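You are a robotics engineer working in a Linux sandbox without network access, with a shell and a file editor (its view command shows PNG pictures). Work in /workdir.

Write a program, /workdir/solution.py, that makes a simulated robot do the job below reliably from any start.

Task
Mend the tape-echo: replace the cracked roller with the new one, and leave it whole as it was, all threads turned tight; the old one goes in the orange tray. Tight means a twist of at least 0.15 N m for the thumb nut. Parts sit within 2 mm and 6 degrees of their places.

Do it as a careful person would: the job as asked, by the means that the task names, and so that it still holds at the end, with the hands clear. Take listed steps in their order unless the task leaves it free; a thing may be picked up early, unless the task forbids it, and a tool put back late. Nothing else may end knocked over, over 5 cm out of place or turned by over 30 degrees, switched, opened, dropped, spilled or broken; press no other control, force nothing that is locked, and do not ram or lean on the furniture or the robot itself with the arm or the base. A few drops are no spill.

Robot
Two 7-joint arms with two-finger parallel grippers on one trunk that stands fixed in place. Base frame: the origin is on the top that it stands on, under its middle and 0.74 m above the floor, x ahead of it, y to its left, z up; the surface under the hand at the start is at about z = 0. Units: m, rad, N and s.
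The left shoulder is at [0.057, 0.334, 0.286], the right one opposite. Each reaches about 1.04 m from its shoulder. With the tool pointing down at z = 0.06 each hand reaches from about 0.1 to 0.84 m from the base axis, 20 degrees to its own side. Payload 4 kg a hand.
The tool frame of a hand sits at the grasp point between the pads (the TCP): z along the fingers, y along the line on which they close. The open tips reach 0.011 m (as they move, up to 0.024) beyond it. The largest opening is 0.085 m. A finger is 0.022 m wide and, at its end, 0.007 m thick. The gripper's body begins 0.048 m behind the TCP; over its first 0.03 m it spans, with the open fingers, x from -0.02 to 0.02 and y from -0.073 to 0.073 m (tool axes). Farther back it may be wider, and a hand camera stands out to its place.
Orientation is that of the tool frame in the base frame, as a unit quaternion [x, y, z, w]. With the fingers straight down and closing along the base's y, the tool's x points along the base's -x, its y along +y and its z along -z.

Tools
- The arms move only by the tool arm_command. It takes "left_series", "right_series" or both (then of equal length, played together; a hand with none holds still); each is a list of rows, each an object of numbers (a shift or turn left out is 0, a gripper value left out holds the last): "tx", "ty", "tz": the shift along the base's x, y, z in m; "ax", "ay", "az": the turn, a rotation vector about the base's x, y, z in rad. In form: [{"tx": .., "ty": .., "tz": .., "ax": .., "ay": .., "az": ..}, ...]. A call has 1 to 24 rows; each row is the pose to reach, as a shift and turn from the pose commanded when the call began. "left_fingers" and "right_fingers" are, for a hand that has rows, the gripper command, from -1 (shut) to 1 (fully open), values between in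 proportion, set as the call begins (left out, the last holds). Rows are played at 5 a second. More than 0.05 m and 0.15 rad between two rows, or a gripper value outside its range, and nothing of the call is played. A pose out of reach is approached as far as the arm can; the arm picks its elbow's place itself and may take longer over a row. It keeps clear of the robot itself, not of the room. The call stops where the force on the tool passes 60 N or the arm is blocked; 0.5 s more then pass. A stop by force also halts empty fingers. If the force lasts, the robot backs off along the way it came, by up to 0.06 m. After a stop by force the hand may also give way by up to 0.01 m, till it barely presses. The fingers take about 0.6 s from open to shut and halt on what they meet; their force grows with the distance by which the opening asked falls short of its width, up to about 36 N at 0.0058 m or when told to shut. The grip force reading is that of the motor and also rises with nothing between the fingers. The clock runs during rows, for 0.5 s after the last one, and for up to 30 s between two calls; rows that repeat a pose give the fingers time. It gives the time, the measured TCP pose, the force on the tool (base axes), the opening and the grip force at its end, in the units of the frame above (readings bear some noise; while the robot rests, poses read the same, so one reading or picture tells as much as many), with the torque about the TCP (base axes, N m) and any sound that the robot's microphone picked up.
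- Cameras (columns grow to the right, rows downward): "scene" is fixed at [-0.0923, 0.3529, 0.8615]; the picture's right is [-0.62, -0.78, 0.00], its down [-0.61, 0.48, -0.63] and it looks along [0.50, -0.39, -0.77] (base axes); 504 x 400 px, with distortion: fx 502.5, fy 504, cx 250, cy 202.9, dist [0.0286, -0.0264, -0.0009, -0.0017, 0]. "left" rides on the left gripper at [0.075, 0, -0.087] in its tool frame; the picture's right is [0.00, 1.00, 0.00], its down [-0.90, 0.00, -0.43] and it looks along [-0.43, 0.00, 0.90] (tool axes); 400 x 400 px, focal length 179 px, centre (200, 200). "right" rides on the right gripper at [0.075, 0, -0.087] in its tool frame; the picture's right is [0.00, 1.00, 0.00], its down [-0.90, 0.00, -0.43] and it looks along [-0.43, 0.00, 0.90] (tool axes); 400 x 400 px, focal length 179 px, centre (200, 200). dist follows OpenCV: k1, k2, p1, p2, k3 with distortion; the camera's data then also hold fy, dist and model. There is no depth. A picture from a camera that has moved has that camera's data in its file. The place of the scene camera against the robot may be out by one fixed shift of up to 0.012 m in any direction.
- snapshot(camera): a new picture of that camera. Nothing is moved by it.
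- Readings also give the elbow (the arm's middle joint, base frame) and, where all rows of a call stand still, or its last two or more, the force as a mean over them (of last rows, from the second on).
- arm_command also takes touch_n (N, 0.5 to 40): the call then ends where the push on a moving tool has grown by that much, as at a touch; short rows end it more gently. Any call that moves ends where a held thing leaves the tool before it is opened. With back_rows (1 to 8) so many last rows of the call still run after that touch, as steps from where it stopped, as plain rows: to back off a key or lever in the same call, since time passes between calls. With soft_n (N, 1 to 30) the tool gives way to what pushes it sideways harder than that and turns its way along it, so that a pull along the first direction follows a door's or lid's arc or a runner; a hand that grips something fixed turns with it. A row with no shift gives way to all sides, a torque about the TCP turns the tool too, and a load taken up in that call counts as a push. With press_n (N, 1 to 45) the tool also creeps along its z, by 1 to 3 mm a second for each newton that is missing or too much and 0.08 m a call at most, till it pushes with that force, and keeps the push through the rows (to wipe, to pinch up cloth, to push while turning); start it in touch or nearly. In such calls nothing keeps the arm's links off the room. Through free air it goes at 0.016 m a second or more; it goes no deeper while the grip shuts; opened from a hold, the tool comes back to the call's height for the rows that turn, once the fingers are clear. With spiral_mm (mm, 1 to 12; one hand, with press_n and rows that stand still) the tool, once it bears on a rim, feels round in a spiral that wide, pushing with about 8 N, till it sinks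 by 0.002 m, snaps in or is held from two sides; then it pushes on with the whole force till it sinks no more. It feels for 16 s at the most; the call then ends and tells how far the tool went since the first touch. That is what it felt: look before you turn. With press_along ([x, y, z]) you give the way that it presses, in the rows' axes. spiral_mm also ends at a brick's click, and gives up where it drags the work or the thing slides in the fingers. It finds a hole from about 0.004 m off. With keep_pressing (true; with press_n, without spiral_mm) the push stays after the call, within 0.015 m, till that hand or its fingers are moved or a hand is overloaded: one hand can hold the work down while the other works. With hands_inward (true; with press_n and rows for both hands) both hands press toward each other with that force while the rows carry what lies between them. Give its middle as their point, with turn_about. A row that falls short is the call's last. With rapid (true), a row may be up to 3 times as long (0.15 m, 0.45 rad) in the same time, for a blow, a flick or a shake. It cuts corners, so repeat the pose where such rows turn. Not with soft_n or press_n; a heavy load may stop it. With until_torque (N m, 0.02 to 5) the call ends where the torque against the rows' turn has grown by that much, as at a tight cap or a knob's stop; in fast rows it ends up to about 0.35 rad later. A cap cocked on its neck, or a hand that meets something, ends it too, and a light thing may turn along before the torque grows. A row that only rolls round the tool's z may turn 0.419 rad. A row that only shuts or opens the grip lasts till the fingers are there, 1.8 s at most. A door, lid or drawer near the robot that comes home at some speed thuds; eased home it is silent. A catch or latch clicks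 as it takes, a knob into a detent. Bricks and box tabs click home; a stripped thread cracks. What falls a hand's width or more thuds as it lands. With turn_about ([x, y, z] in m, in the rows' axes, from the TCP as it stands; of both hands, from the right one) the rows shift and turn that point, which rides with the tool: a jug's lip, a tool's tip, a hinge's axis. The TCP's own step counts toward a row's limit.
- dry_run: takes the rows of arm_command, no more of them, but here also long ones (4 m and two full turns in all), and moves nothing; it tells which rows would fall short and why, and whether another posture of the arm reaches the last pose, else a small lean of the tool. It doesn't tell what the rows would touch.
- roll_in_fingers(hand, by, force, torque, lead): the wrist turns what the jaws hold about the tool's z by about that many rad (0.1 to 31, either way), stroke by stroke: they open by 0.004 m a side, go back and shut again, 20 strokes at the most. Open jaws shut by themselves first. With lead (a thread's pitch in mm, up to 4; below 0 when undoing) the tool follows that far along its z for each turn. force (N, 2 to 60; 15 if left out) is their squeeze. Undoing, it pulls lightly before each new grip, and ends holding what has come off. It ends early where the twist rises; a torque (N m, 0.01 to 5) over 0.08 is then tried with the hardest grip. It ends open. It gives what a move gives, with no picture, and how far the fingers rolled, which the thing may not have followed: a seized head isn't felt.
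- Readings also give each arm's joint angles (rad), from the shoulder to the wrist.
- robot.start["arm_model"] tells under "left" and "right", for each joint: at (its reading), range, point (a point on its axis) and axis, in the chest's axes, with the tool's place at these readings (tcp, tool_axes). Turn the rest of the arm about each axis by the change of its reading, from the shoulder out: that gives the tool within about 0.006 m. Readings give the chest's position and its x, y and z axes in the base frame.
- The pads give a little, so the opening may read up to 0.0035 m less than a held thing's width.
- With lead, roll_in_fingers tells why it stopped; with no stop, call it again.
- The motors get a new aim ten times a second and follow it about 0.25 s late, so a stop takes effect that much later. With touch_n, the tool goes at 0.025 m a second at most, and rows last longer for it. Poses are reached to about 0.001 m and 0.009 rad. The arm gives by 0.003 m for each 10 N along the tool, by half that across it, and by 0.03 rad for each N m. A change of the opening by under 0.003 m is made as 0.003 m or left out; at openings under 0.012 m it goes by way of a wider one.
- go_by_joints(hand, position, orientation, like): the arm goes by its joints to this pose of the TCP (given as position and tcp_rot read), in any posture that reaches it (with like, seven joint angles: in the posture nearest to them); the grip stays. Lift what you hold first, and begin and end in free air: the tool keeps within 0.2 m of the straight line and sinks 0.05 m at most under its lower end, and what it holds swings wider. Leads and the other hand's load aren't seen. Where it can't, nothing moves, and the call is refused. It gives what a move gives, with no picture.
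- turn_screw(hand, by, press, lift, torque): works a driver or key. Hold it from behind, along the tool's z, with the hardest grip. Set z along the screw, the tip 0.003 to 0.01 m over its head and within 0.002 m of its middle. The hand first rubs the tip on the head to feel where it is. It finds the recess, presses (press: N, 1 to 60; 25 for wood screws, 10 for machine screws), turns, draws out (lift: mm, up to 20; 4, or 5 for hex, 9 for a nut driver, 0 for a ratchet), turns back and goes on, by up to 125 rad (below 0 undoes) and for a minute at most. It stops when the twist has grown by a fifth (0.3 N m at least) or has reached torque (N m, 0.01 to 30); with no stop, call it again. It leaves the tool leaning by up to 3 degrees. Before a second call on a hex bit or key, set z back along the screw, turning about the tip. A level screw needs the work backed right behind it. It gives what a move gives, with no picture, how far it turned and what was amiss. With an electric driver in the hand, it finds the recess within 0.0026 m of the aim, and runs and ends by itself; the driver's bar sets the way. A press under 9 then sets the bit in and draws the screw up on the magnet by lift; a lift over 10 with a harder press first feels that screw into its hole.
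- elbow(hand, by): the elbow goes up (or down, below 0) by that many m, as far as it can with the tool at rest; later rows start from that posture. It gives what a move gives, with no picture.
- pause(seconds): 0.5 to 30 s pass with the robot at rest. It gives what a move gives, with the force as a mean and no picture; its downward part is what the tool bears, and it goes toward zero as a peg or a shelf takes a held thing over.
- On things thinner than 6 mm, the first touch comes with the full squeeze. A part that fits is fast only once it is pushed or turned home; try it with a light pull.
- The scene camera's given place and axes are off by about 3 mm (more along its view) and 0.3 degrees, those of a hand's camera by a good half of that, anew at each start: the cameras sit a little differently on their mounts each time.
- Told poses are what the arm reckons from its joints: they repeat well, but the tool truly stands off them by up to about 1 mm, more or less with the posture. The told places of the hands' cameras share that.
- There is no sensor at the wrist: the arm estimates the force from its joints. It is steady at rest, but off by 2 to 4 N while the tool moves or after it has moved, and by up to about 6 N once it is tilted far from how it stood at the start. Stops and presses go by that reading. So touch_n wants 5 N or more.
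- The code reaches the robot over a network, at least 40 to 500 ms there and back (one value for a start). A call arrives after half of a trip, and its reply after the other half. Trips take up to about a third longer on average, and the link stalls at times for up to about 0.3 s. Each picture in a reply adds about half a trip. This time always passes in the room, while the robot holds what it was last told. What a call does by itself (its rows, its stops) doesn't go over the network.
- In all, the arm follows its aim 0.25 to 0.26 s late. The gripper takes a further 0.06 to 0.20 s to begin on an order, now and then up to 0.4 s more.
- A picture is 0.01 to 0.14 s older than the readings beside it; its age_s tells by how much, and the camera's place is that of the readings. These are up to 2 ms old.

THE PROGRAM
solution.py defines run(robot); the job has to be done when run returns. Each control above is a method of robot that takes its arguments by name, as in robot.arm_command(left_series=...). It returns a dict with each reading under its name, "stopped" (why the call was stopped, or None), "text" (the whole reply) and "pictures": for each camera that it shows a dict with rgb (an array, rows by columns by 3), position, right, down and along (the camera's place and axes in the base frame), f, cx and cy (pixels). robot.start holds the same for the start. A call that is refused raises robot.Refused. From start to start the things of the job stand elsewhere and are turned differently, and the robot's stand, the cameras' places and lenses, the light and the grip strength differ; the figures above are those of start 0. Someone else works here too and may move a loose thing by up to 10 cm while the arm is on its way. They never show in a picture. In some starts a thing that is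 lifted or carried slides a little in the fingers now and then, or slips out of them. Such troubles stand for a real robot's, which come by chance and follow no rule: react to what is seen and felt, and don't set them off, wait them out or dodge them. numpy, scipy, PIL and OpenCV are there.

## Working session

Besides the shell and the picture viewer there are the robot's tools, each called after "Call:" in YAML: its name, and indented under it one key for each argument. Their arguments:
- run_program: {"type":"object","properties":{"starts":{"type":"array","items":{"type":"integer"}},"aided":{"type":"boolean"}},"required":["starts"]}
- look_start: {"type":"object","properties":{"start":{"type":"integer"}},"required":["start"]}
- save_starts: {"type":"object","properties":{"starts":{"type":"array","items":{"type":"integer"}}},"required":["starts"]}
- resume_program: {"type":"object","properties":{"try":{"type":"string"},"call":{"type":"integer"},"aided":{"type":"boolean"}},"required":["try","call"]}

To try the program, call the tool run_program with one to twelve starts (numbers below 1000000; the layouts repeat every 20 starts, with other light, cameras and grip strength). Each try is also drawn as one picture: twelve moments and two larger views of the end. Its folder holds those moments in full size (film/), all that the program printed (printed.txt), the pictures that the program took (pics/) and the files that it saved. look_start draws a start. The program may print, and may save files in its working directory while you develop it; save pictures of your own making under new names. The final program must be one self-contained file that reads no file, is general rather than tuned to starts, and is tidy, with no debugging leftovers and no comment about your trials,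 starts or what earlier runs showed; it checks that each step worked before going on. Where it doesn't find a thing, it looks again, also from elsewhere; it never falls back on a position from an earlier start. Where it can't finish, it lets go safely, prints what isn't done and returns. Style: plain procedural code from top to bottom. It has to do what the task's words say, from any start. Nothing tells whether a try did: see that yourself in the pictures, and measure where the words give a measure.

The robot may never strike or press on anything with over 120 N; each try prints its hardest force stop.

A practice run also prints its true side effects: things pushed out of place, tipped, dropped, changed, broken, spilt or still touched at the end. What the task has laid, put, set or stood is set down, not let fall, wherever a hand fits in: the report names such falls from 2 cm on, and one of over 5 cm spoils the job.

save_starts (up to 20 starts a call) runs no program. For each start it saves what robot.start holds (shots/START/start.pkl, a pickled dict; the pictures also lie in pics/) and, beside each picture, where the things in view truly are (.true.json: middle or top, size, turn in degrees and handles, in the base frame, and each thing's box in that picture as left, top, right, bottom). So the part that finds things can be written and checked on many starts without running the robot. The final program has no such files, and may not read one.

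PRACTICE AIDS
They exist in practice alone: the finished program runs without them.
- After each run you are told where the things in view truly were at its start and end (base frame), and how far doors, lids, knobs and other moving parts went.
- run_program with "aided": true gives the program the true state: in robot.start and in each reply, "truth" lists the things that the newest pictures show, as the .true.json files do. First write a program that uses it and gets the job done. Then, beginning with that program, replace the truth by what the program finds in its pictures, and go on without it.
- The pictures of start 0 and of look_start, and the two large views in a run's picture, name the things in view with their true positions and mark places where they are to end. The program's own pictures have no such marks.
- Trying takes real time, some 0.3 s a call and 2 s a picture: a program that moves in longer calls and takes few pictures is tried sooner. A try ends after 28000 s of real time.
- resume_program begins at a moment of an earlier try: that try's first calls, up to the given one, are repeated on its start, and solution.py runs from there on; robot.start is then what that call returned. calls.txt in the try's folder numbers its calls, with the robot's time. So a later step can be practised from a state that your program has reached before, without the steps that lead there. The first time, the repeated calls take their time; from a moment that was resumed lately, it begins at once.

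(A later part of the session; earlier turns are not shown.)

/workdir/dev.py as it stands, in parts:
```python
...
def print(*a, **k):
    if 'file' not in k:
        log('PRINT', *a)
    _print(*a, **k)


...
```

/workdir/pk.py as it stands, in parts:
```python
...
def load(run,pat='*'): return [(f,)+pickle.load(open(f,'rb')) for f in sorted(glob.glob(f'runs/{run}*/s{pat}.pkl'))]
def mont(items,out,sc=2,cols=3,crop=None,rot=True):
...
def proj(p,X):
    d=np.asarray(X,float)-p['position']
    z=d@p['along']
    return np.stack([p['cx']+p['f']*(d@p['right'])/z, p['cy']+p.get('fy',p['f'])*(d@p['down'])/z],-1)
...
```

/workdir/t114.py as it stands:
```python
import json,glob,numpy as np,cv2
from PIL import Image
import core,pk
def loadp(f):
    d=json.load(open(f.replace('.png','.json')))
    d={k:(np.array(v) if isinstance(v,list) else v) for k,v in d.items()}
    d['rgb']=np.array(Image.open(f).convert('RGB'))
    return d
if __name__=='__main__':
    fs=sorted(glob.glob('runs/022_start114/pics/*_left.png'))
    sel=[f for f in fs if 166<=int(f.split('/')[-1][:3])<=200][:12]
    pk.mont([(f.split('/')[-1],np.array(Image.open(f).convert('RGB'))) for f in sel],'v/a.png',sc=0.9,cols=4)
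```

Call:
run_program:
  starts: [122,123,124,125,126,127,128,129,130,131,134,136]

```text
start 122: the program ran to its end; ended at 728 s after 319 calls; force stops 0; side effects: none; picture: runs/025_start122/film.png
truly, at the start (base frame, m): new roller middle [0.397, 0.255, 0.015], turned 176.0 degrees; head cover middle [0.263, 0.12, 0.079], turned -90.0 degrees; thumb nut middle [0.263, 0.202, 0.105], turned -90.0 degrees; thumb nut middle [0.263, 0.038, 0.105], turned -90.0 degrees; orange tray top [0.37, -0.105, 0.013], turned -90.0 degrees; echo repeats knob middle [0.334, 0.19, 0.067], turned to 0.0 degrees (shut -135.0, open 135.0); echo blend knob middle [0.334, 0.05, 0.067], turned to 0.0 degrees (shut -135.0, open 135.0); leaflet middle [0.547, 0.132, 0.133], turned -90.0 degrees; echo speed knob middle [0.334, 0.12, 0.067], turned to 0.0 degrees (shut -135.0, open 135.0); scrap tray middle [0.37, -0.105, 0.021], turned -90.0 degrees; tape echo middle [0.275, 0.12, 0.06], turned -90.0 degrees; green parts board middle [0.285, 0.12, 0.005], turned -90.0 degrees; drum key middle [0.779, 0.449, 0.066], turned -70.0 degrees
truly, at the end (base frame, m): head cover middle [0.263, 0.119, 0.079], turned -90.0 degrees; thumb nut middle [0.263, 0.202, 0.105], turned -38.0 degrees; thumb nut middle [0.262, 0.038, 0.105], turned -37.0 degrees; cracked roller middle [0.371, -0.104, 0.019], turned -63.0 degrees; orange tray top [0.37, -0.106, 0.013], turned -90.0 degrees; echo repeats knob middle [0.334, 0.19, 0.067], turned to 0.0 degrees (shut -135.0, open 135.0)
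truly, parts that move: echo repeats knob turns from -135 (shut) to 135 (open) degrees: 0 at the start, 0 to 0 on the way, 0 at the end; echo blend knob turns from -135 (shut) to 135 (open) degrees: 0 at the start, 0 to 0 on the way, 0 at the end; echo speed knob turns from -135 (shut) to 135 (open) degrees: 0 at the start, 0 to 0 on the way, 0 at the end
The echo is mended.

start 123: the program ran to its end; ended at 677 s after 317 calls; force stops 0; side effects: none; picture: runs/025_start123/film.png
truly, at the start (base frame, m): new roller middle [0.344, 0.244, 0.015], turned -5.0 degrees; head cover middle [0.263, 0.07, 0.079], turned -90.0 degrees; thumb nut middle [0.263, 0.152, 0.105], turned -90.0 degrees; thumb nut middle [0.263, -0.012, 0.105], turned -90.0 degrees; orange tray top [0.37, -0.155, 0.013], turned -90.0 degrees; echo blend knob middle [0.334, 0.0, 0.067], turned to 0.0 degrees (shut -135.0, open 135.0); echo repeats knob middle [0.334, 0.14, 0.067], turned to 0.0 degrees (shut -135.0, open 135.0); echo speed knob middle [0.334, 0.07, 0.067], turned to 0.0 degrees (shut -135.0, open 135.0); scrap tray middle [0.37, -0.155, 0.021], turned -90.0 degrees; leaflet middle [0.56, 0.044, 0.133], turned -88.0 degrees; tape echo middle [0.275, 0.07, 0.06], turned -90.0 degrees; green parts board middle [0.285, 0.07, 0.005], turned -90.0 degrees
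truly, at the end (base frame, m): head cover middle [0.261, 0.069, 0.079], turned -90.0 degrees; thumb nut middle [0.261, 0.151, 0.105], turned -39.0 degrees; thumb nut middle [0.262, -0.013, 0.105], turned -40.0 degrees; cracked roller middle [0.369, -0.156, 0.019], turned -63.0 degrees; orange tray top [0.37, -0.155, 0.013], turned -90.0 degrees
truly, parts that move: echo blend knob turns from -135 (shut) to 135 (open) degrees: 0 at the start, 0 to 0 on the way, 0 at the end; echo repeats knob turns from -135 (shut) to 135 (open) degrees: 0 at the start, 0 to 0 on the way, 0 at the end; echo speed knob turns from -135 (shut) to 135 (open) degrees: 0 at the start, 0 to 0 on the way, 0 at the end
The echo is mended.

start 124: the program ran to its end; ended at 667 s after 315 calls; force stops 0; side effects: none; picture: runs/025_start124/film.png
truly, at the start (base frame, m): new roller middle [0.462, 0.171, 0.015], turned 36.0 degrees; head cover middle [0.313, 0.07, 0.079], turned -90.0 degrees; thumb nut middle [0.313, 0.152, 0.105], turned -90.0 degrees; thumb nut middle [0.313, -0.012, 0.105], turned -90.0 degrees; orange tray top [0.42, -0.155, 0.013], turned -90.0 degrees; echo blend knob middle [0.384, 0.0, 0.067], turned to 0.0 degrees (shut -135.0, open 135.0); scrap tray middle [0.42, -0.155, 0.021], turned -90.0 degrees; echo speed knob middle [0.384, 0.07, 0.067], turned to 0.0 degrees (shut -135.0, open 135.0); leaflet middle [0.597, 0.04, 0.133], turned -89.0 degrees; echo repeats knob middle [0.384, 0.14, 0.067], turned to 0.0 degrees (shut -135.0, open 135.0); tape echo middle [0.325, 0.07, 0.06], turned -90.0 degrees; green parts board middle [0.335, 0.07, 0.005], turned -90.0 degrees; drum key middle [0.829, 0.399, 0.066], turned -70.0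 degrees
truly, at the end (base frame, m): head cover middle [0.312, 0.069, 0.079], turned -90.0 degrees; thumb nut middle [0.312, 0.151, 0.105], turned -33.0 degrees; thumb nut middle [0.312, -0.013, 0.105], turned -33.0 degrees; cracked roller middle [0.42, -0.156, 0.019], turned -63.0 degrees; orange tray top [0.42, -0.155, 0.013], turned -90.0 degrees
truly, parts that move: echo blend knob turns from -135 (shut) to 135 (open) degrees: 0 at the start, 0 to 0 on the way, 0 at the end; echo speed knob turns from -135 (shut) to 135 (open) degrees: 0 at the start, 0 to 0 on the way, 0 at the end; echo repeats knob turns from -135 (shut) to 135 (open) degrees: 0 at the start, 0 to 0 on the way, 0 at the end
The echo is mended.

start 125: the program ran to its end; ended at 745 s after 321 calls; force stops 0; side effects: none; picture: runs/025_start125/film.png
truly, at the start (base frame, m): new roller middle [0.396, 0.198, 0.015], turned 121.0 degrees; head cover middle [0.263, 0.02, 0.079], turned -90.0 degrees; thumb nut middle [0.263, 0.102, 0.105], turned -90.0 degrees; thumb nut middle [0.263, -0.062, 0.105], turned -90.0 degrees; orange tray top [0.37, -0.205, 0.013], turned -90.0 degrees; echo blend knob middle [0.334, -0.05, 0.067], turned to 0.0 degrees (shut -135.0, open 135.0); echo speed knob middle [0.334, 0.02, 0.067], turned to 0.0 degrees (shut -135.0, open 135.0); echo repeats knob middle [0.334, 0.09, 0.067], turned to 0.0 degrees (shut -135.0, open 135.0); leaflet middle [0.554, 0.01, 0.133], turned -89.0 degrees; tape echo middle [0.275, 0.02, 0.06], turned -90.0 degrees; scrap tray middle [0.37, -0.205, 0.021], turned -90.0 degrees; green parts board middle [0.285, 0.02, 0.005], turned -90.0 degrees
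truly, at the end (base frame, m): head cover middle [0.263, 0.019, 0.079], turned -90.0 degrees; thumb nut middle [0.262, 0.102, 0.105], turned -36.0 degrees; thumb nut middle [0.263, -0.062, 0.105], turned -42.0 degrees; cracked roller middle [0.371, -0.206, 0.019], turned -63.0 degrees; orange tray top [0.37, -0.206, 0.013], turned -90.0 degrees
truly, parts that move: echo blend knob turns from -135 (shut) to 135 (open) degrees: 0 at the start, 0 to 0 on the way, 0 at the end; echo speed knob turns from -135 (shut) to 135 (open) degrees: 0 at the start, 0 to 0 on the way, 0 at the end; echo repeats knob turns from -135 (shut) to 135 (open) degrees: 0 at the start, 0 to 0 on the way, 0 at the end
The echo is mended.

start 126: the program ran to its end; ended at 795 s after 352 calls; force stops 0; side effects: none; picture: runs/025_start126/film.png
truly, at the start (base frame, m): new roller middle [0.449, 0.188, 0.015], turned 109.0 degrees; head cover middle [0.313, 0.07, 0.079], turned -90.0 degrees; thumb nut middle [0.313, 0.152, 0.105], turned -90.0 degrees; thumb nut middle [0.313, -0.012, 0.105], turned -90.0 degrees; orange tray top [0.42, -0.155, 0.013], turned -90.0 degrees; echo repeats knob middle [0.384, 0.14, 0.067], turned to 0.0 degrees (shut -135.0, open 135.0); echo blend knob middle [0.384, 0.0, 0.067], turned to 0.0 degrees (shut -135.0, open 135.0); echo speed knob middle [0.384, 0.07, 0.067], turned to 0.0 degrees (shut -135.0, open 135.0); leaflet middle [0.603, 0.031, 0.133], turned -87.0 degrees; scrap tray middle [0.42, -0.155, 0.021], turned -90.0 degrees; tape echo middle [0.325, 0.07, 0.06], turned -90.0 degrees; green parts board middle [0.335, 0.07, 0.005], turned -90.0 degrees
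truly, at the end (base frame, m): head cover middle [0.313, 0.068, 0.079], turned -90.0 degrees; thumb nut middle [0.312, 0.151, 0.105], turned -38.0 degrees; thumb nut middle [0.312, -0.013, 0.105], turned -84.0 degrees; cracked roller middle [0.42, -0.155, 0.019], turned -63.0 degrees; orange tray top [0.42, -0.156, 0.013], turned -90.0 degrees
truly, parts that move: echo repeats knob turns from -135 (shut) to 135 (open) degrees: 0 at the start, 0 to 0 on the way, -0 at the end; echo blend knob turns from -135 (shut) to 135 (open) degrees: 0 at the start, 0 to 0 on the way, -0 at the end; echo speed knob turns from -135 (shut) to 135 (open) degrees: 0 at the start, 0 to 0 on the way, -0 at the end
Mishap: the cap did not snap home.
The echo is mended.

start 127: the program ran to its end; ended at 735 s after 313 calls; force stops 0; side effects: none; picture: runs/025_start127/film.png
truly, at the start (base frame, m): new roller middle [0.442, 0.121, 0.015], turned -23.0 degrees; head cover middle [0.313, 0.07, 0.079], turned -90.0 degrees; thumb nut middle [0.313, 0.152, 0.105], turned -90.0 degrees; thumb nut middle [0.313, -0.012, 0.105], turned -90.0 degrees; orange tray top [0.42, -0.155, 0.013], turned -90.0 degrees; echo blend knob middle [0.384, 0.0, 0.067], turned to 0.0 degrees (shut -135.0, open 135.0); echo repeats knob middle [0.384, 0.14, 0.067], turned to 0.0 degrees (shut -135.0, open 135.0); scrap tray middle [0.42, -0.155, 0.021], turned -90.0 degrees; leaflet middle [0.606, 0.029, 0.133], turned -88.0 degrees; echo speed knob middle [0.384, 0.07, 0.067], turned to 0.0 degrees (shut -135.0, open 135.0); tape echo middle [0.325, 0.07, 0.06], turned -90.0 degrees; green parts board middle [0.335, 0.07, 0.005], turned -90.0 degrees
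truly, at the end (base frame, m): head cover middle [0.312, 0.069, 0.079], turned -90.0 degrees; thumb nut middle [0.312, 0.152, 0.105], turned -42.0 degrees; thumb nut middle [0.312, -0.012, 0.105], turned -39.0 degrees; cracked roller middle [0.42, -0.155, 0.019], turned -69.0 degrees; orange tray top [0.42, -0.155, 0.013], turned -90.0 degrees
truly, parts that move: echo blend knob turns from -135 (shut) to 135 (open) degrees: 0 at the start, 0 to 0 on the way, -0 at the end; echo repeats knob turns from -135 (shut) to 135 (open) degrees: 0 at the start, 0 to 0 on the way, -0 at the end; echo speed knob turns from -135 (shut) to 135 (open) degrees: 0 at the start, 0 to 0 on the way, -0 at the end
The echo is mended.

start 128: the program ran to its end; ended at 485 s after 270 calls; force stops 0; side effects: none; picture: runs/025_start128/film.png
truly, at the start (base frame, m): new roller middle [0.414, 0.06, 0.015], turned -90.0 degrees; head cover middle [0.263, -0.08, 0.079], turned -90.0 degrees; thumb nut middle [0.263, 0.002, 0.105], turned -90.0 degrees; thumb nut middle [0.263, -0.162, 0.105], turned -90.0 degrees; orange tray top [0.37, -0.305, 0.013], turned -90.0 degrees; leaflet middle [0.553, -0.104, 0.133], turned -88.0 degrees; echo repeats knob middle [0.334, -0.01, 0.067], turned to 0.0 degrees (shut -135.0, open 135.0); drum tension gauge middle [0.81, 0.11, 0.112], turned -90.0 degrees; echo blend knob middle [0.334, -0.15, 0.067], turned to 0.0 degrees (shut -135.0, open 135.0); echo speed knob middle [0.334, -0.08, 0.067], turned to 0.0 degrees (shut -135.0, open 135.0); scrap tray middle [0.37, -0.305, 0.021], turned -90.0 degrees; drum key middle [0.779, 0.249, 0.066], turned -70.0 degrees; tape echo middle [0.275, -0.08, 0.06],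 turned -90.0 degrees; green parts board middle [0.285, -0.08, 0.005], turned -90.0 degrees
truly, at the end (base frame, m): new roller middle [0.414, 0.06, 0.015], turned -90.0 degrees; head cover middle [0.263, -0.081, 0.079], turned -90.0 degrees; thumb nut middle [0.208, 0.001, 0.066], turned -80.0 degrees; thumb nut middle [0.156, -0.089, 0.021], turned 16.0 degrees; orange tray top [0.37, -0.305, 0.013], turned -90.0 degrees; scrap tray middle [0.37, -0.305, 0.021], turned -90.0 degrees
truly, parts that move: echo repeats knob turns from -135 (shut) to 135 (open) degrees: 0 at the start, 0 to 0 on the way, -0 at the end; echo blend knob turns from -135 (shut) to 135 (open) degrees: 0 at the start, 0 to 0 on the way, -0 at the end; echo speed knob turns from -135 (shut) to 135 (open) degrees: 0 at the start, 0 to 0 on the way, -0 at the end
Mishap: the right nut slipped out of the fingers.
Mishap: the fingers missed the right nut.
Mishap: the fingers missed the right nut.
Mishap: the fingers missed the right nut.
Mishap: the fingers missed the right nut.
Mishap: the fingers met something over the right nut.
Mishap: the fingers met something over the right nut.
Mishap: the fingers missed the right nut.
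Mishap: the fingers missed the right nut.
Stopped: too many attempts went wrong. Not done: take the right nut off, measure the echo again, take the cover off, take the cap off, take the spacer off, put the cracked roller in the tray, put the new roller on, put the spacer back, press the cap on, put the cover back, screw the left nut on, screw the right nut on.

start 129: the program ran to its end; ended at 753 s after 315 calls; force stops 0; side effects: none; picture: runs/025_start129/film.png
truly, at the start (base frame, m): new roller middle [0.389, 0.229, 0.015], turned 12.0 degrees; head cover middle [0.263, 0.02, 0.079], turned -90.0 degrees; thumb nut middle [0.263, 0.102, 0.105], turned -90.0 degrees; thumb nut middle [0.263, -0.062, 0.105], turned -90.0 degrees; orange tray top [0.37, -0.205, 0.013], turned -90.0 degrees; echo blend knob middle [0.334, -0.05, 0.067], turned to 0.0 degrees (shut -135.0, open 135.0); scrap tray middle [0.37, -0.205, 0.021], turned -90.0 degrees; echo speed knob middle [0.334, 0.02, 0.067], turned to 0.0 degrees (shut -135.0, open 135.0); leaflet middle [0.545, 0.055, 0.133], turned -90.0 degrees; echo repeats knob middle [0.334, 0.09, 0.067], turned to 0.0 degrees (shut -135.0, open 135.0); tape echo middle [0.275, 0.02, 0.06], turned -90.0 degrees; green parts board middle [0.285, 0.02, 0.005], turned -90.0 degrees
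truly, at the end (base frame, m): head cover middle [0.263, 0.02, 0.079], turned -90.0 degrees; thumb nut middle [0.263, 0.102, 0.105], turned -44.0 degrees; thumb nut middle [0.263, -0.062, 0.105], turned -36.0 degrees; cracked roller middle [0.37, -0.205, 0.019], turned -63.0 degrees; orange tray top [0.37, -0.206, 0.013], turned -90.0 degrees
truly, parts that move: echo blend knob turns from -135 (shut) to 135 (open) degrees: 0 at the start, 0 to 0 on the way, -0 at the end; echo speed knob turns from -135 (shut) to 135 (open) degrees: 0 at the start, 0 to 0 on the way, -0 at the end; echo repeats knob turns from -135 (shut) to 135 (open) degrees: 0 at the start, 0 to 0 on the way, -0 at the end
The echo is mended.

start 130: the program ran to its end; ended at 635 s after 315 calls; force stops 0; side effects: none; picture: runs/025_start130/film.png
truly, at the start (base frame, m): new roller middle [0.447, 0.125, 0.015], turned 146.0 degrees; head cover middle [0.313, 0.07, 0.079], turned -90.0 degrees; thumb nut middle [0.313, 0.152, 0.105], turned -90.0 degrees; thumb nut middle [0.313, -0.012, 0.105], turned -90.0 degrees; orange tray top [0.42, -0.155, 0.013], turned -90.0 degrees; echo blend knob middle [0.384, 0.0, 0.067], turned to 0.0 degrees (shut -135.0, open 135.0); echo repeats knob middle [0.384, 0.14, 0.067], turned to 0.0 degrees (shut -135.0, open 135.0); echo speed knob middle [0.384, 0.07, 0.067], turned to 0.0 degrees (shut -135.0, open 135.0); scrap tray middle [0.42, -0.155, 0.021], turned -90.0 degrees; tape echo middle [0.325, 0.07, 0.06], turned -90.0 degrees; leaflet middle [0.615, 0.036, 0.133], turned -91.0 degrees; green parts board middle [0.335, 0.07, 0.005], turned -90.0 degrees
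truly, at the end (base frame, m): head cover middle [0.312, 0.069, 0.079], turned -90.0 degrees; thumb nut middle [0.312, -0.012, 0.105], turned -29.0 degrees; cracked roller middle [0.421, -0.155, 0.019], turned -66.0 degrees
truly, parts that move: echo blend knob turns from -135 (shut) to 135 (open) degrees: 0 at the start, 0 to 0 on the way, 0 at the end; echo repeats knob turns from -135 (shut) to 135 (open) degrees: 0 at the start, 0 to 0 on the way, 0 at the end; echo speed knob turns from -135 (shut) to 135 (open) degrees: 0 at the start, 0 to 0 on the way, 0 at the end
The echo is mended.

start 131: the program ran to its end; ended at 648 s after 314 calls; force stops 0; side effects: none; picture: runs/025_start131/film.png
truly, at the start (base frame, m): new roller middle [0.461, 0.033, 0.015], turned -145.0 degrees; head cover middle [0.313, -0.08, 0.079], turned -90.0 degrees; thumb nut middle [0.313, 0.002, 0.105], turned -90.0 degrees; thumb nut middle [0.313, -0.162, 0.105], turned -90.0 degrees; orange tray top [0.42, -0.305, 0.013], turned -90.0 degrees; echo blend knob middle [0.384, -0.15, 0.067], turned to 0.0 degrees (shut -135.0, open 135.0); echo repeats knob middle [0.384, -0.01, 0.067], turned to 0.0 degrees (shut -135.0, open 135.0); echo speed knob middle [0.384, -0.08, 0.067], turned to 0.0 degrees (shut -135.0, open 135.0); scrap tray middle [0.42, -0.305, 0.021], turned -90.0 degrees; tape echo middle [0.325, -0.08, 0.06], turned -90.0 degrees; leaflet middle [0.615, -0.038, 0.133], turned -90.0 degrees; green parts board middle [0.335, -0.08, 0.005], turned -90.0 degrees
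truly, at the end (base frame, m): new roller middle [0.305, -0.125, 0.07], turned -172.0 degrees; head cover middle [0.312, -0.079, 0.079], turned -90.0 degrees; thumb nut middle [0.312, 0.002, 0.105], turned -40.0 degrees; thumb nut middle [0.312, -0.162, 0.105], turned -36.0 degrees; cracked roller middle [0.418, -0.305, 0.019], turned -63.0 degrees; orange tray top [0.42, -0.305, 0.013], turned -90.0 degrees; label feeder middle [0.156, 0.59, 0.038], turned -90.0 degrees; scrap tray middle [0.42, -0.305, 0.021], turned -90.0 degrees
truly, parts that move: echo blend knob turns from -135 (shut) to 135 (open) degrees: 0 at the start, 0 to 0 on the way, 0 at the end; echo repeats knob turns from -135 (shut) to 135 (open) degrees: 0 at the start, 0 to 0 on the way, 0 at the end; echo speed knob turns from -135 (shut) to 135 (open) degrees: 0 at the start, 0 to 0 on the way, 0 at the end
The echo is mended.

start 134: the program ran to its end; ended at 652 s after 314 calls; force stops 0; side effects: none; picture: runs/025_start134/film.png
truly, at the start (base frame, m): new roller middle [0.443, 0.119, 0.015], turned 93.0 degrees; head cover middle [0.313, 0.07, 0.079], turned -90.0 degrees; thumb nut middle [0.313, 0.152, 0.105], turned -90.0 degrees; thumb nut middle [0.313, -0.012, 0.105], turned -90.0 degrees; orange tray top [0.42, -0.155, 0.013], turned -90.0 degrees; echo blend knob middle [0.384, 0.0, 0.067], turned to 0.0 degrees (shut -135.0, open 135.0); echo speed knob middle [0.384, 0.07, 0.067], turned to 0.0 degrees (shut -135.0, open 135.0); echo repeats knob middle [0.384, 0.14, 0.067], turned to 0.0 degrees (shut -135.0, open 135.0); scrap tray middle [0.42, -0.155, 0.021], turned -90.0 degrees; tape echo middle [0.325, 0.07, 0.06], turned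 -90.0 degrees; leaflet middle [0.611, 0.125, 0.133], turned -91.0 degrees; green parts board middle [0.335, 0.07, 0.005], turned -90.0 degrees
truly, at the end (base frame, m): head cover middle [0.312, 0.07, 0.079], turned -90.0 degrees; thumb nut middle [0.312, -0.012, 0.105], turned -36.0 degrees; cracked roller middle [0.42, -0.155, 0.019], turned -63.0 degrees; orange tray top [0.42, -0.156, 0.013], turned -90.0 degrees
truly, parts that move: echo blend knob turns from -135 (shut) to 135 (open) degrees: 0 at the start, 0 to 0 on the way, 0 at the end; echo speed knob turns from -135 (shut) to 135 (open) degrees: 0 at the start, 0 to 0 on the way, 0 at the end; echo repeats knob turns from -135 (shut) to 135 (open) degrees: 0 at the start, 0 to 0 on the way, 0 at the end
The echo is mended.

start 136: the program ran to its end; ended at 739 s after 313 calls; force stops 0; side effects: none; picture: runs/025_start136/film.png
truly, at the start (base frame, m): new roller middle [0.47, 0.164, 0.015], turned 60.0 degrees; head cover middle [0.313, -0.03, 0.079], turned -90.0 degrees; thumb nut middle [0.313, 0.052, 0.105], turned -90.0 degrees; thumb nut middle [0.313, -0.112, 0.105], turned -90.0 degrees; orange tray top [0.42, -0.255, 0.013], turned -90.0 degrees; echo blend knob middle [0.384, -0.1, 0.067], turned to 0.0 degrees (shut -135.0, open 135.0); scrap tray middle [0.42, -0.255, 0.021], turned -90.0 degrees; leaflet middle [0.609, -0.044, 0.133], turned -89.0 degrees; echo speed knob middle [0.384, -0.03, 0.067], turned to 0.0 degrees (shut -135.0, open 135.0); echo repeats knob middle [0.384, 0.04, 0.067], turned to 0.0 degrees (shut -135.0, open 135.0); tape echo middle [0.325, -0.03, 0.06], turned -90.0 degrees; green parts board middle [0.335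, -0.03, 0.005], turned -90.0 degrees; drum key middle [0.829, 0.299, 0.066], turned -70.0 degrees; drum tension gauge middle [0.86, 0.16, 0.112], turned -90.0 degrees; board wiper middle [0.85, -0.1, 0.075], turned -10.0 degrees
truly, at the end (base frame, m): new roller middle [0.305, -0.075, 0.07], turned 33.0 degrees; head cover middle [0.312, -0.029, 0.079], turned -90.0 degrees; thumb nut middle [0.312, 0.052, 0.105], turned -30.0 degrees; thumb nut middle [0.312, -0.112, 0.105], turned -53.0 degrees; cracked roller middle [0.421, -0.255, 0.019], turned -63.0 degrees; orange tray top [0.42, -0.255, 0.013], turned -90.0 degrees; scrap tray middle [0.42, -0.255, 0.021], turned -90.0 degrees
truly, parts that move: echo blend knob turns from -135 (shut) to 135 (open) degrees: 0 at the start, 0 to 0 on the way, -0 at the end; echo speed knob turns from -135 (shut) to 135 (open) degrees: 0 at the start, 0 to 0 on the way, -0 at the end; echo repeats knob turns from -135 (shut) to 135 (open) degrees: 0 at the start, 0 to 0 on the way, -0 at the end
The echo is mended.
```

View /workdir/runs/025_start128/film.png

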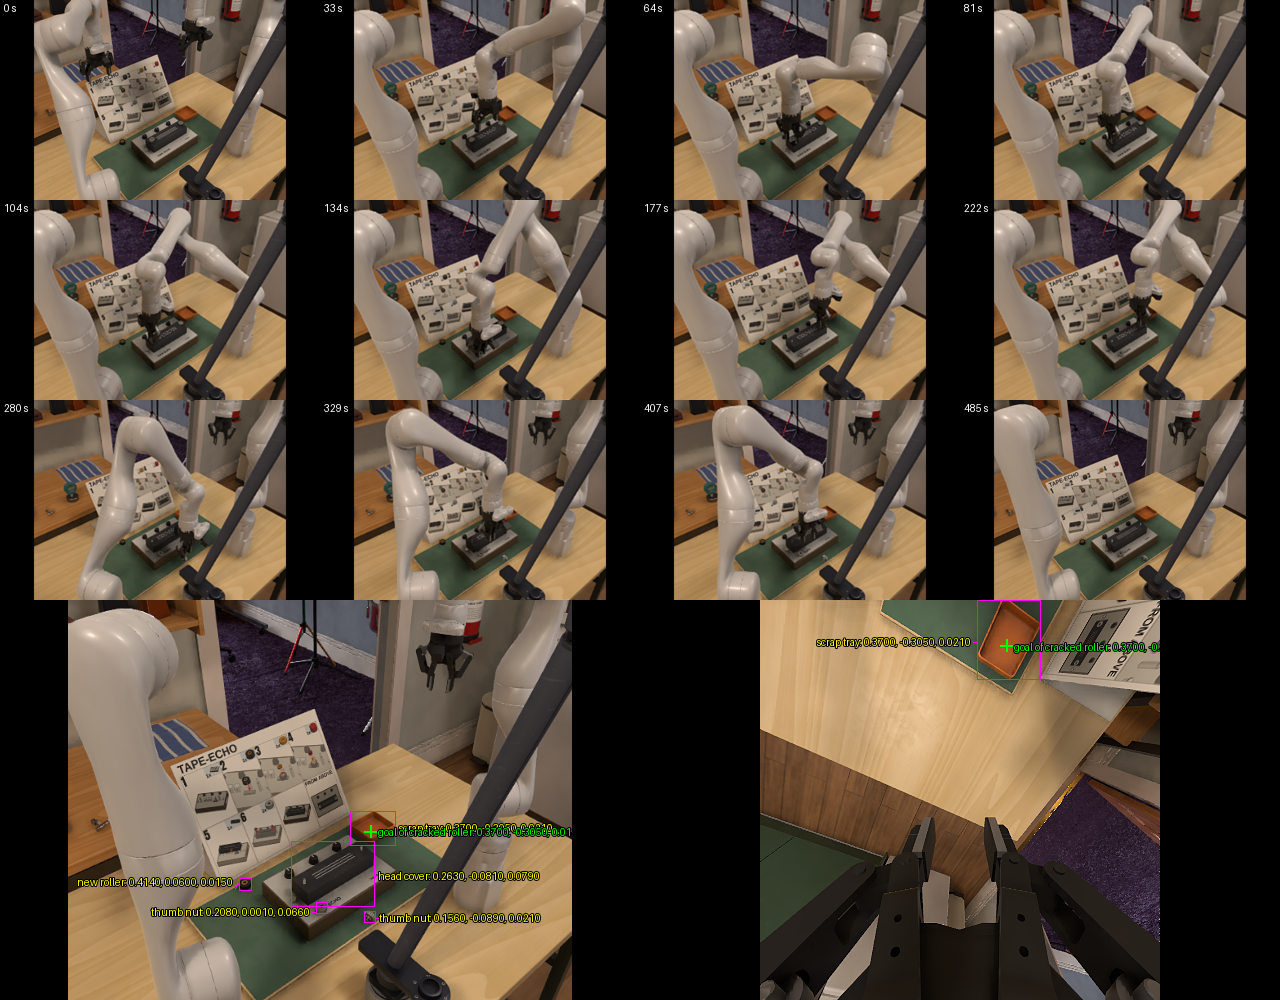

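```bash
cd /workdir && python3 - <<'E'
from t114 import *
fs=sorted(glob.glob('runs/025_start128/pics/*_right.png'))
sel=[]
for f in fs:
    d=loadp(f); n=int(f[-13:-10]); print(n,np.round(d['position'],3), np.round(np.degrees(np.arctan2(d['down'][1],d['down'][0]))),end=' | ')
    if n>90: sel.append((str(n),d['rgb']))
pk.mont(sel[:4]+sel[4::3][:14],'v/a.png',sc=1.2,cols=6,crop=(100,130,300,330))
E
sed -n 70,110p runs/025_start128/calls.txt | tr '\n' ';'
```

```text
0 [ 0.277 -0.294  0.473] 0.0 | 10 [ 0.254 -0.168  0.408] -0.0 | 17 [ 0.337 -0.078  0.247] 180.0 | 19 [ 0.261 -0.003  0.247] -90.0 | 21 [ 0.186 -0.079  0.248] 0.0 | 24 [0.187 0.004 0.245] 0.0 | 26 [0.186 0.003 0.244] 0.0 | 67 [ 0.188 -0.161  0.245] 0.0 | 69 [ 0.186 -0.16   0.244] 0.0 | 104 [ 0.082 -0.085  0.156] 0.0 | 106 [ 0.08  -0.087  0.156] 0.0 | 70 226.3 s arm_command;71 227.7 s arm_command;72 229.6 s arm_command;73 230.9 s arm_command;74 232.9 s arm_command;75 236.9 s arm_command;76 237.2 s snapshot;77 238.3 s arm_command;78 238.6 s snapshot;79 240.6 s arm_command;80 242.8 s arm_command;81 245.7 s arm_command;82 248.1 s arm_command;83 250.6 s arm_command;84 254.6 s arm_command;85 254.8 s snapshot;86 256.0 s arm_command;87 256.2 s snapshot;88 257.9 s arm_command;89 259.9 s arm_command;90 261.4 s arm_command;91 262.8 s arm_command;92 264.7 s arm_command;93 265.9 s arm_command;94 270.1 s arm_command;95 270.3 s snapshot;96 271.5 s arm_command;97 271.7 s snapshot;98 273.3 s arm_command;99 274.4 s arm_command;100 278.4 s arm_command;101 278.7 s snapshot;102 279.9 s arm_command;103 280.2 s snapshot;104 281.9 s arm_command;105 283.8 s arm_command;106 285.4 s arm_command;107 286.7 s arm_command;108 288.6 s arm_command;109 290.3 s arm_command;110 294.2 s arm_command;
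```

View /workdir/v/a.png

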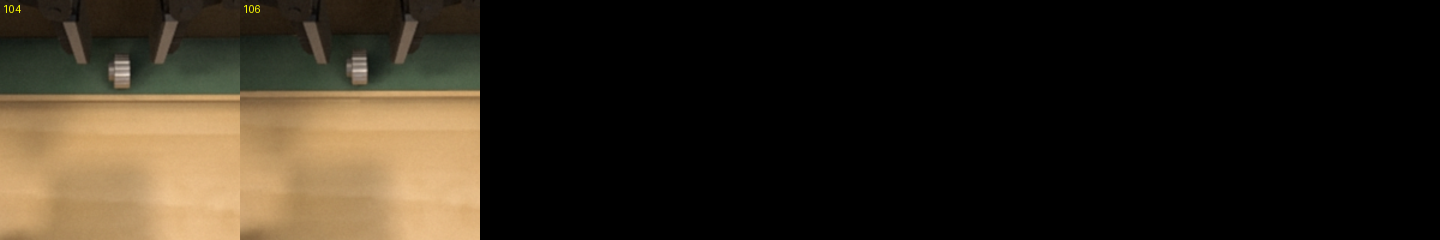

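```bash
cd /workdir && cat x6.py; cat > tab.py <<'E'
import glob,re,collections,pickle,numpy as np
C=collections.defaultdict(collections.Counter)
for d in sorted(glob.glob('runs/01[67]_*')+glob.glob('runs/02[01]_*')):
    L=open(d+'/log.txt').read().split('\n')
    for i,l in enumerate(L):
        m=re.match(r'PRINT Mishap: the (.+) slipped',l)
        if not m or m[1]=='cover': continue
        t=None
        for l2 in L[i+1:]:
            if 'slipped' in l2 or l2.startswith('==='): break
            k=re.search(r'SEE s(\d+) '+m[1]+r' .*true=\((\[.*?\]), (\d+)\)',l2)
            if k: t=(k[1],eval(k[2]),int(k[3])); break
        kind=m[1].split()[-1]
        c='?' if t is None else 'flat' if t[2]<15 else 'upturned' if t[2]>165 else 'side' if 75<t[2]<105 else 'tilted'
        C[kind][c]+=1
        if c in('side','tilted','?'): print(d,m[1],t)
for k in C: print(k,dict(C[k]))
E
python3 tab.py
```

```text
# ---- fault injection: let go of the held part at a random row of a carry
HAZARD = {'left nut': 0.07, 'right nut': 0.07, 'cover': 0.0, 'cap': 0.2, 'spacer': 0.2, 'old roller': 0.06, 'new roller': 0.09}
COVER_HAZARD = 0.03
MAX_CALLS, MAX_CLOCK = 760, 1500
_getattr = Proxy.__getattr__
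KEYS = ('tx', 'ty', 'tz', 'ax', 'ay', 'az')

def inject(s, k):
    call = _getattr(s, k)
    if k != 'arm_command':
        return call
    def go(**kw):
        if 'rng' not in D:
            D['rng'] = np.random.default_rng(int(np.asarray(s.start['pictures']['left']['rgb']).sum())); D['dropped'] = set()
        name, h = job['held'], job['hand']
        rows = kw.get(h + '_series')
        if not name or D.get('step') in D['dropped'] or 'touch_n' in kw or 'press_n' in kw or h + '_fingers' in kw:
            return call(**kw)
        A = np.array([[r.get(q, 0) for q in KEYS] for r in rows])
        p = COVER_HAZARD if name == 'cover' else HAZARD[name]
        if np.abs(A[-1]).max() < 0.003 or abs(A[-1,3])+abs(A[-1,4]) > 0.05 or np.hypot(*measured_lean()) > 0.1 or D['rng'].random() > 1 - (1 - p) ** len(rows):
            return call(**kw)
        D['dropped'].add(D['step'])
        u = D['rng'].uniform(0.05, 0.9); n = len(rows)
        mk = lambda v, m: [dict(zip(KEYS, (v * (i + 1) / m).tolist())) for i in range(m)]
        opt = {'rapid': True} if kw.get('rapid') else {}
        call(**{h + '_series': mk(A[-1] * u, int(np.ceil(n * u)))}, **opt)
        v = min(1 - u, 2 / n)
        log('DROP', name, D['step'], np.round(D['last'][h + '_position'], 3), 'echo', job['echo'].round(3))
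        call(**{h + '_series': mk(A[-1] * v, 2), h + '_fingers': min(1, 2 * (PARTS[name]['width'] + 0.006) / WIDE - 1)}, **opt)
        r = dict(call(**{h + '_series': [{}] * 3, h + '_fingers': -1 if name != 'cover' else -0.2}))
        for cam in ('scene', h):
            T = s.robot.snapshot(camera=cam).get('truth') or []
            log('   LANDED', cam, [(t['name'], np.round(np.subtract(t['centre'], [*job['echo'][:2], 0]), 3).tolist(), t['tilt'], t['yaw']) for t in T if t['name'] == TRUE[name]])
        r['stopped'] = 'the held thing left the tool'
        return r
    return go
Proxy.__getattr__ = inject

def persist(step, arguments):
    for attempt in range(7):
        try:
            if attempt:
                recover()
            return step(*arguments)
        except Mishap as mishap:
            print(f'Mishap: {mishap}.')
            if 'not found' in str(mishap): break
        except Trouble as trouble:
            print(f'Trouble: {trouble}.'); break
    print('GAVE UP', D['step'])
    raise Trouble('lost')
    job['held'] or move(at_height(0.2))
    recover()
    D.setdefault('lost', set()).add(arguments[0])


_lookouts = lookouts
def lookouts(near): return _lookouts(near)[:7]
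runs/016_start40 left nut None
runs/016_start40 right nut None
runs/016_start40 cap None
runs/016_start40 new roller None
runs/016_start40 spacer None
runs/016_start40 left nut None
runs/016_start41 right nut None
runs/016_start41 cap None
runs/016_start41 spacer None
runs/016_start41 new roller None
runs/016_start41 spacer None
runs/016_start41 cap None
runs/016_start41 right nut None
runs/016_start43 right nut None
runs/016_start43 cap None
runs/016_start43 spacer None
runs/016_start43 cap None
runs/016_start43 left nut None
runs/016_start44 right nut None
runs/016_start44 spacer None
runs/016_start44 old roller None
runs/016_start44 spacer None
runs/016_start44 cap None
runs/016_start44 left nut None
runs/016_start44 right nut None
runs/016_start46 left nut None
runs/016_start46 left nut None
runs/016_start46 right nut None
runs/016_start46 cap None
runs/016_start46 spacer None
runs/016_start46 spacer None
runs/016_start46 old roller None
runs/016_start46 new roller None
runs/016_start46 spacer None
runs/016_start46 cap None
runs/016_start46 left nut None
runs/016_start46 right nut None
runs/016_start46 right nut None
runs/016_start47 left nut None
runs/016_start47 cap None
runs/016_start47 spacer None
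runs/016_start47 new roller None
runs/016_start47 cap None
runs/016_start49 right nut None
runs/016_start50 left nut None
runs/016_start50 right nut None
runs/016_start50 old roller None
runs/016_start50 new roller None
runs/016_start50 left nut None
runs/016_start50 right nut None
runs/016_start51 right nut None
runs/016_start52 left nut None
runs/016_start52 right nut None
runs/016_start52 cap None
runs/016_start52 old roller None
runs/016_start52 new roller None
runs/016_start52 spacer None
runs/016_start52 cap None
runs/016_start53 left nut None
runs/016_start53 spacer None
runs/016_start53 old roller None
runs/016_start53 spacer None
runs/016_start53 cap None
runs/016_start53 left nut None
runs/016_start53 right nut None
runs/016_start53 right nut None
runs/016_start54 left nut None
runs/016_start54 spacer None
runs/016_start54 new roller None
runs/016_start54 new roller None
runs/016_start54 spacer None
runs/016_start54 cap None
runs/016_start54 left nut None
runs/016_start54 right nut None
runs/017_start20 left nut None
runs/017_start20 left nut None
runs/017_start20 right nut None
runs/017_start21 left nut None
runs/017_start21 right nut None
runs/017_start22 left nut None
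runs/017_start22 right nut None
runs/017_start23 left nut None
runs/017_start23 right nut None
runs/017_start24 left nut None
runs/017_start24 right nut None
runs/017_start25 left nut None
runs/017_start27 right nut None
runs/017_start28 left nut None
runs/017_start28 right nut None
runs/017_start28 left nut None
runs/017_start28 right nut None
runs/017_start29 left nut None
runs/017_start29 right nut None
runs/017_start29 right nut None
runs/017_start29 left nut None
runs/017_start31 left nut None
runs/017_start33 left nut None
runs/017_start33 right nut None
runs/017_start33 left nut None
runs/017_start33 right nut None
runs/017_start36 left nut None
runs/017_start36 right nut None
runs/020_start40 cap None
runs/020_start40 old roller None
runs/020_start40 spacer None
runs/020_start40 cap None
runs/020_start40 cap None
runs/020_start40 spacer None
runs/020_start40 spacer None
runs/020_start40 cap None
runs/020_start40 spacer None
runs/020_start40 spacer None
runs/020_start40 cap None
runs/020_start40 spacer None
runs/020_start41 cap None
runs/020_start41 spacer None
runs/020_start41 old roller None
runs/020_start41 new roller None
runs/020_start42 cap None
runs/020_start42 spacer None
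runs/020_start42 spacer None
runs/020_start42 cap None
runs/020_start43 cap None
runs/020_start43 spacer None
runs/020_start43 cap None
runs/020_start43 cap None
runs/020_start43 spacer None
runs/020_start43 spacer None
runs/020_start43 cap None
runs/020_start43 cap None
runs/020_start43 spacer None
runs/020_start43 spacer None
runs/020_start44 cap None
runs/020_start44 spacer None
runs/020_start44 old roller None
runs/020_start44 new roller None
runs/020_start44 cap None
runs/020_start44 cap None
runs/020_start44 spacer None
runs/020_start44 spacer None
runs/020_start44 cap None
runs/020_start44 cap None
runs/020_start44 spacer None
runs/020_start44 spacer None
runs/020_start44 cap None
runs/020_start45 cap None
runs/020_start45 spacer None
runs/020_start45 new roller None
runs/020_start45 spacer None
runs/020_start45 cap None
runs/020_start46 cap None
runs/020_start46 spacer None
runs/020_start46 spacer None
runs/020_start46 cap None
runs/020_start48 cap None
runs/020_start48 spacer None
runs/020_start48 new roller None
runs/020_start48 spacer None
runs/020_start51 new roller None
runs/020_start51 spacer None
runs/020_start56 cap None
runs/020_start56 spacer None
runs/020_start56 old roller None
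runs/020_start56 new roller None
runs/020_start56 cap None
runs/020_start56 cap None
runs/020_start56 spacer None
runs/020_start56 spacer None
runs/020_start56 cap None
runs/020_start56 spacer None
runs/020_start56 spacer None
runs/020_start56 cap None
runs/021_start41 cap None
runs/021_start41 spacer None
runs/021_start41 new roller None
runs/021_start41 cap None
runs/021_start41 right nut None
runs/021_start41 right nut None
runs/021_start42 cap None
runs/021_start42 spacer None
runs/021_start46 left nut None
runs/021_start46 spacer None
runs/021_start46 old roller None
runs/021_start46 new roller None
runs/021_start46 spacer None
runs/021_start46 cap None
runs/021_start46 left nut None
runs/021_start51 spacer None
runs/021_start51 spacer None
runs/021_start51 cap None
runs/021_start51 left nut None
runs/021_start52 left nut None
runs/021_start52 right nut None
runs/021_start52 cap None
runs/021_start52 spacer None
runs/021_start52 cap None
runs/021_start52 left nut None
runs/021_start53 cap None
runs/021_start54 left nut None
runs/021_start54 right nut None
runs/021_start54 cap None
runs/021_start54 spacer None
runs/021_start54 old roller None
runs/021_start54 new roller None
runs/021_start54 spacer None
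runs/021_start54 cap None
runs/021_start54 right nut None
runs/021_start54 right nut None
runs/021_start55 left nut None
runs/021_start55 left nut None
runs/021_start55 right nut None
runs/021_start55 cap None
runs/021_start57 left nut None
runs/021_start57 right nut None
runs/021_start57 cap None
runs/021_start57 spacer None
runs/021_start57 cap None
runs/021_start57 right nut None
runs/021_start58 spacer None
runs/021_start58 old roller None
runs/021_start58 new roller None
runs/021_start58 spacer None
runs/021_start58 cap None
nut {'?': 78}
cap {'?': 57}
roller {'?': 30}
spacer {'?': 58}
```

```bash
cd /workdir && cat > tab.py <<'E'
import glob,re,collections,pickle,numpy as np
C=collections.defaultdict(collections.Counter)
T={'nut':'thumb nut','cap':'spindle cap','spacer':'brass spacer','old roller':'cracked roller','new roller':'new roller'}
for d in sorted(glob.glob('runs/01[67]_*')+glob.glob('runs/02[01]_*')):
    L=open(d+'/log.txt').read().split('\n')
    for i,l in enumerate(L):
        m=re.match(r'PRINT Mishap: the (.+) slipped',l)
        if not m or m[1]=='cover': continue
        t=None
        for l2 in L[i+1:]:
            if 'slipped' in l2 or l2.startswith('==='): break
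            k=re.search(r'SEE s(\d+) '+m[1]+r' .*true=\((\[.*?\]), (\d+)\)',l2)
            if k: t=(k[1],eval(k[2]),int(k[3])); break
        kind=m[1].split()[-1]
        c='?' if t is None else 'flat' if t[2]<15 else 'upturned' if t[2]>165 else 'side' if 75<t[2]<105 else 'tilted'
        C[kind][c]+=1
for k in C: print(k,dict(C[k]))
E
grep -m3 -A4 "slipped" runs/021_start51/log.txt | cut -c1-220; grep -h "LANDED" runs/02[01]*/log.txt | head -5
```

```text
PRINT Mishap: the spacer slipped out of the fingers.
121 [299.5|7772] arm_ r n2 [0.3041, -0.1252, 0.1247] y=-27.4 l=0.1 F=[0.0, -1.1, -1.1] g=0.0121 ff=0.1 {'right_fingers': -0.72} 
122 [300.7|7773] arm_ r n2 [0.3045, -0.1249, 0.1498] y=-27.4 l=0.2 F=[-0.1, -1.1, -1.2] g=0.0121 ff=0.0  
=== 7 take the spacer off (after call 122)
123 [302.4|7774] arm_ r n3 [0.304, -0.125, 0.1272] y=-26.9 l=0.1 F=[-2.0, -1.6, 0.3] g=0.0307 ff=0.1 {'touch_n': 15, 'right_fingers': -0.28} 
--
PRINT Mishap: the spacer slipped out of the fingers.
205 [417.7|7953] arm_ r n2 [0.2567, -0.0749, 0.1116] y=0.2 l=0.2 F=[0.4, 0.7, -3.0] g=0.0121 ff=0.1 {'right_fingers': -0.72} 
206 [418.9|7954] arm_ r n2 [0.2564, -0.0755, 0.1501] y=0.2 l=0.2 F=[-0.6, -1.2, -0.6] g=0.0121 ff=0.1  
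=== 10 put the spacer back (after call 206)
207 [421.3|7957] arm_ r n5 [0.2567, -0.0751, 0.11] y=-0.3 l=0.3 F=[0.1, -0.8, 1.8] g=0.0307 ff=0.1 {'touch_n': 15, 'right_fingers': -0.28} 
--
PRINT Mishap: the cap slipped out of the fingers.
253 [479.3|8036] arm_ r n2 [0.2591, -0.1147, 0.1114] y=-0.0 l=0.3 F=[0.1, -1.3, -2.1] g=0.0121 ff=0.1 {'right_fingers': -0.72} 
254 [480.5|8038] arm_ r n2 [0.2589, -0.1151, 0.1498] y=0.1 l=0.3 F=[0.9, -0.2, -1.3] g=0.0121 ff=0.0  
=== 11 press the cap on (after call 254)
255 [482.8|8040] arm_ r n4 [0.2594, -0.1146, 0.1131] y=0.1 l=0.2 F=[0.9, -1.1, 0.2] g=0.0267 ff=0.2 {'touch_n': 15, 'right_fingers': -0.36} 
   LANDED scene [('spindle cap', [-0.018, -0.045, 0.088], 0, -99.0)]
   LANDED left [('spindle cap', [-0.018, -0.045, 0.088], 0, -99.0)]
   LANDED scene [('cracked roller', [-0.018, -0.045, 0.07], 0, -91.0)]
   LANDED left [('cracked roller', [-0.018, -0.045, 0.07], 0, -91.0)]
   LANDED scene [('brass spacer', [-0.041, -0.023, 0.062], 0, -81.0)]
```

```bash
cd /workdir && sed -i "s/ or l2.startswith('===')//" tab.py && sed -i "s/        C\[kind\]\[c\]+=1/        C[kind][c]+=1\n        if c in('side','tilted','?'): print(d,m[1],t)/" tab.py && python3 tab.py
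```

```text
runs/016_start43 right nut ('010', [0.252, -0.018, 0.107], 34)
runs/016_start44 right nut ('063', [0.283, -0.037, 0.068], 35)
runs/016_start46 right nut ('084', [0.261, 0.022, 0.071], 90)
runs/016_start52 left nut ('008', [0.3, 0.149, 0.107], 32)
runs/016_start52 cap ('022', [0.304, 0.026, 0.089], 21)
runs/017_start21 left nut ('008', [0.255, 0.041, 0.107], 30)
runs/017_start29 left nut ('008', [0.183, 0.158, 0.021], 90)
runs/017_start29 right nut ('023', [0.258, -0.073, 0.107], 32)
runs/017_start29 left nut ('065', [0.219, 0.131, 0.071], 90)
runs/020_start40 spacer None
runs/020_start41 new roller ('034', [0.297, -0.002, 0.072], 147)
runs/020_start43 cap ('066', [0.219, 0.056, 0.067], 90)
runs/020_start46 cap ('016', [0.256, 0.039, 0.067], 85)
runs/020_start48 spacer ('038', [0.234, -0.122, 0.068], 90)
runs/020_start56 cap None
runs/021_start51 left nut ('060', [0.251, 0.001, 0.071], 90)
runs/021_start53 cap ('016', [0.23, -0.032, 0.067], 90)
runs/021_start54 right nut ('097', [0.296, -0.012, 0.11], 90)
runs/021_start55 left nut ('012', [0.26, 0.102, 0.112], 22)
runs/021_start55 cap ('032', [0.256, -0.024, 0.089], 23)
runs/021_start58 cap ('060', [0.281, -0.021, 0.067], 90)
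nut {'flat': 50, 'upturned': 17, 'tilted': 6, 'side': 5}
cap {'flat': 46, 'tilted': 2, 'upturned': 4, 'side': 4, '?': 1}
roller {'flat': 26, 'upturned': 3, 'tilted': 1}
spacer {'flat': 50, 'upturned': 6, '?': 1, 'side': 1}
```

```bash
cd /workdir && cat > side0.py <<'E'
import glob,re,pickle,numpy as np,pk,json
out=[]
for d in sorted(glob.glob('runs/01[67]_*')+glob.glob('runs/02[01]_*')):
    for l in open(d+'/log.txt'):
        k=re.search(r'SEE s(\d+) (.+?) half=([\d.]+) -> (None|\[.*?\]) (\[.*?\]) .*true=\((\[.*?\]), (\d+)\)',l)
        if k and k[2] not in('cover','tray'):
            out.append((d,k[1],k[2],float(k[3]),eval(k[4]),eval(k[5]),eval(k[6]),int(k[7])))
pickle.dump(out,open('v/sees.pk','wb'))
def crop(o):
    p=pickle.load(open(f'{o[0]}/s{o[1]}.pkl','rb'))[0]
    u,v=pk.proj(p,o[6]).round().astype(int)
    im=np.pad(np.asarray(p['rgb']),((30,30),(30,30),(0,0)))[v:v+60,u:u+60] if 0<u<400 and 0<v<400 else np.zeros((60,60,3),np.uint8)
    return (f"{o[0][5:8]}_{o[0][-2:]} {o[1]} {o[7]} {'W' if o[3]>.05 else ''}{'-' if o[4] is None else '+'}",im)
if __name__=='__main__':
    side=[o for o in out if 75<o[7]<105]; print(len(side))
    up=[o for o in out if o[2]=='cap' and o[7]>165]; print(len(up))
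    pk.mont([crop(o) for o in side[::max(1,len(side)//60)][:60]+up[::max(1,len(up)//20)][:20]],'v/a.png',sc=2.4,cols=10)
E
python3 side0.py
```

```text
215
28
```

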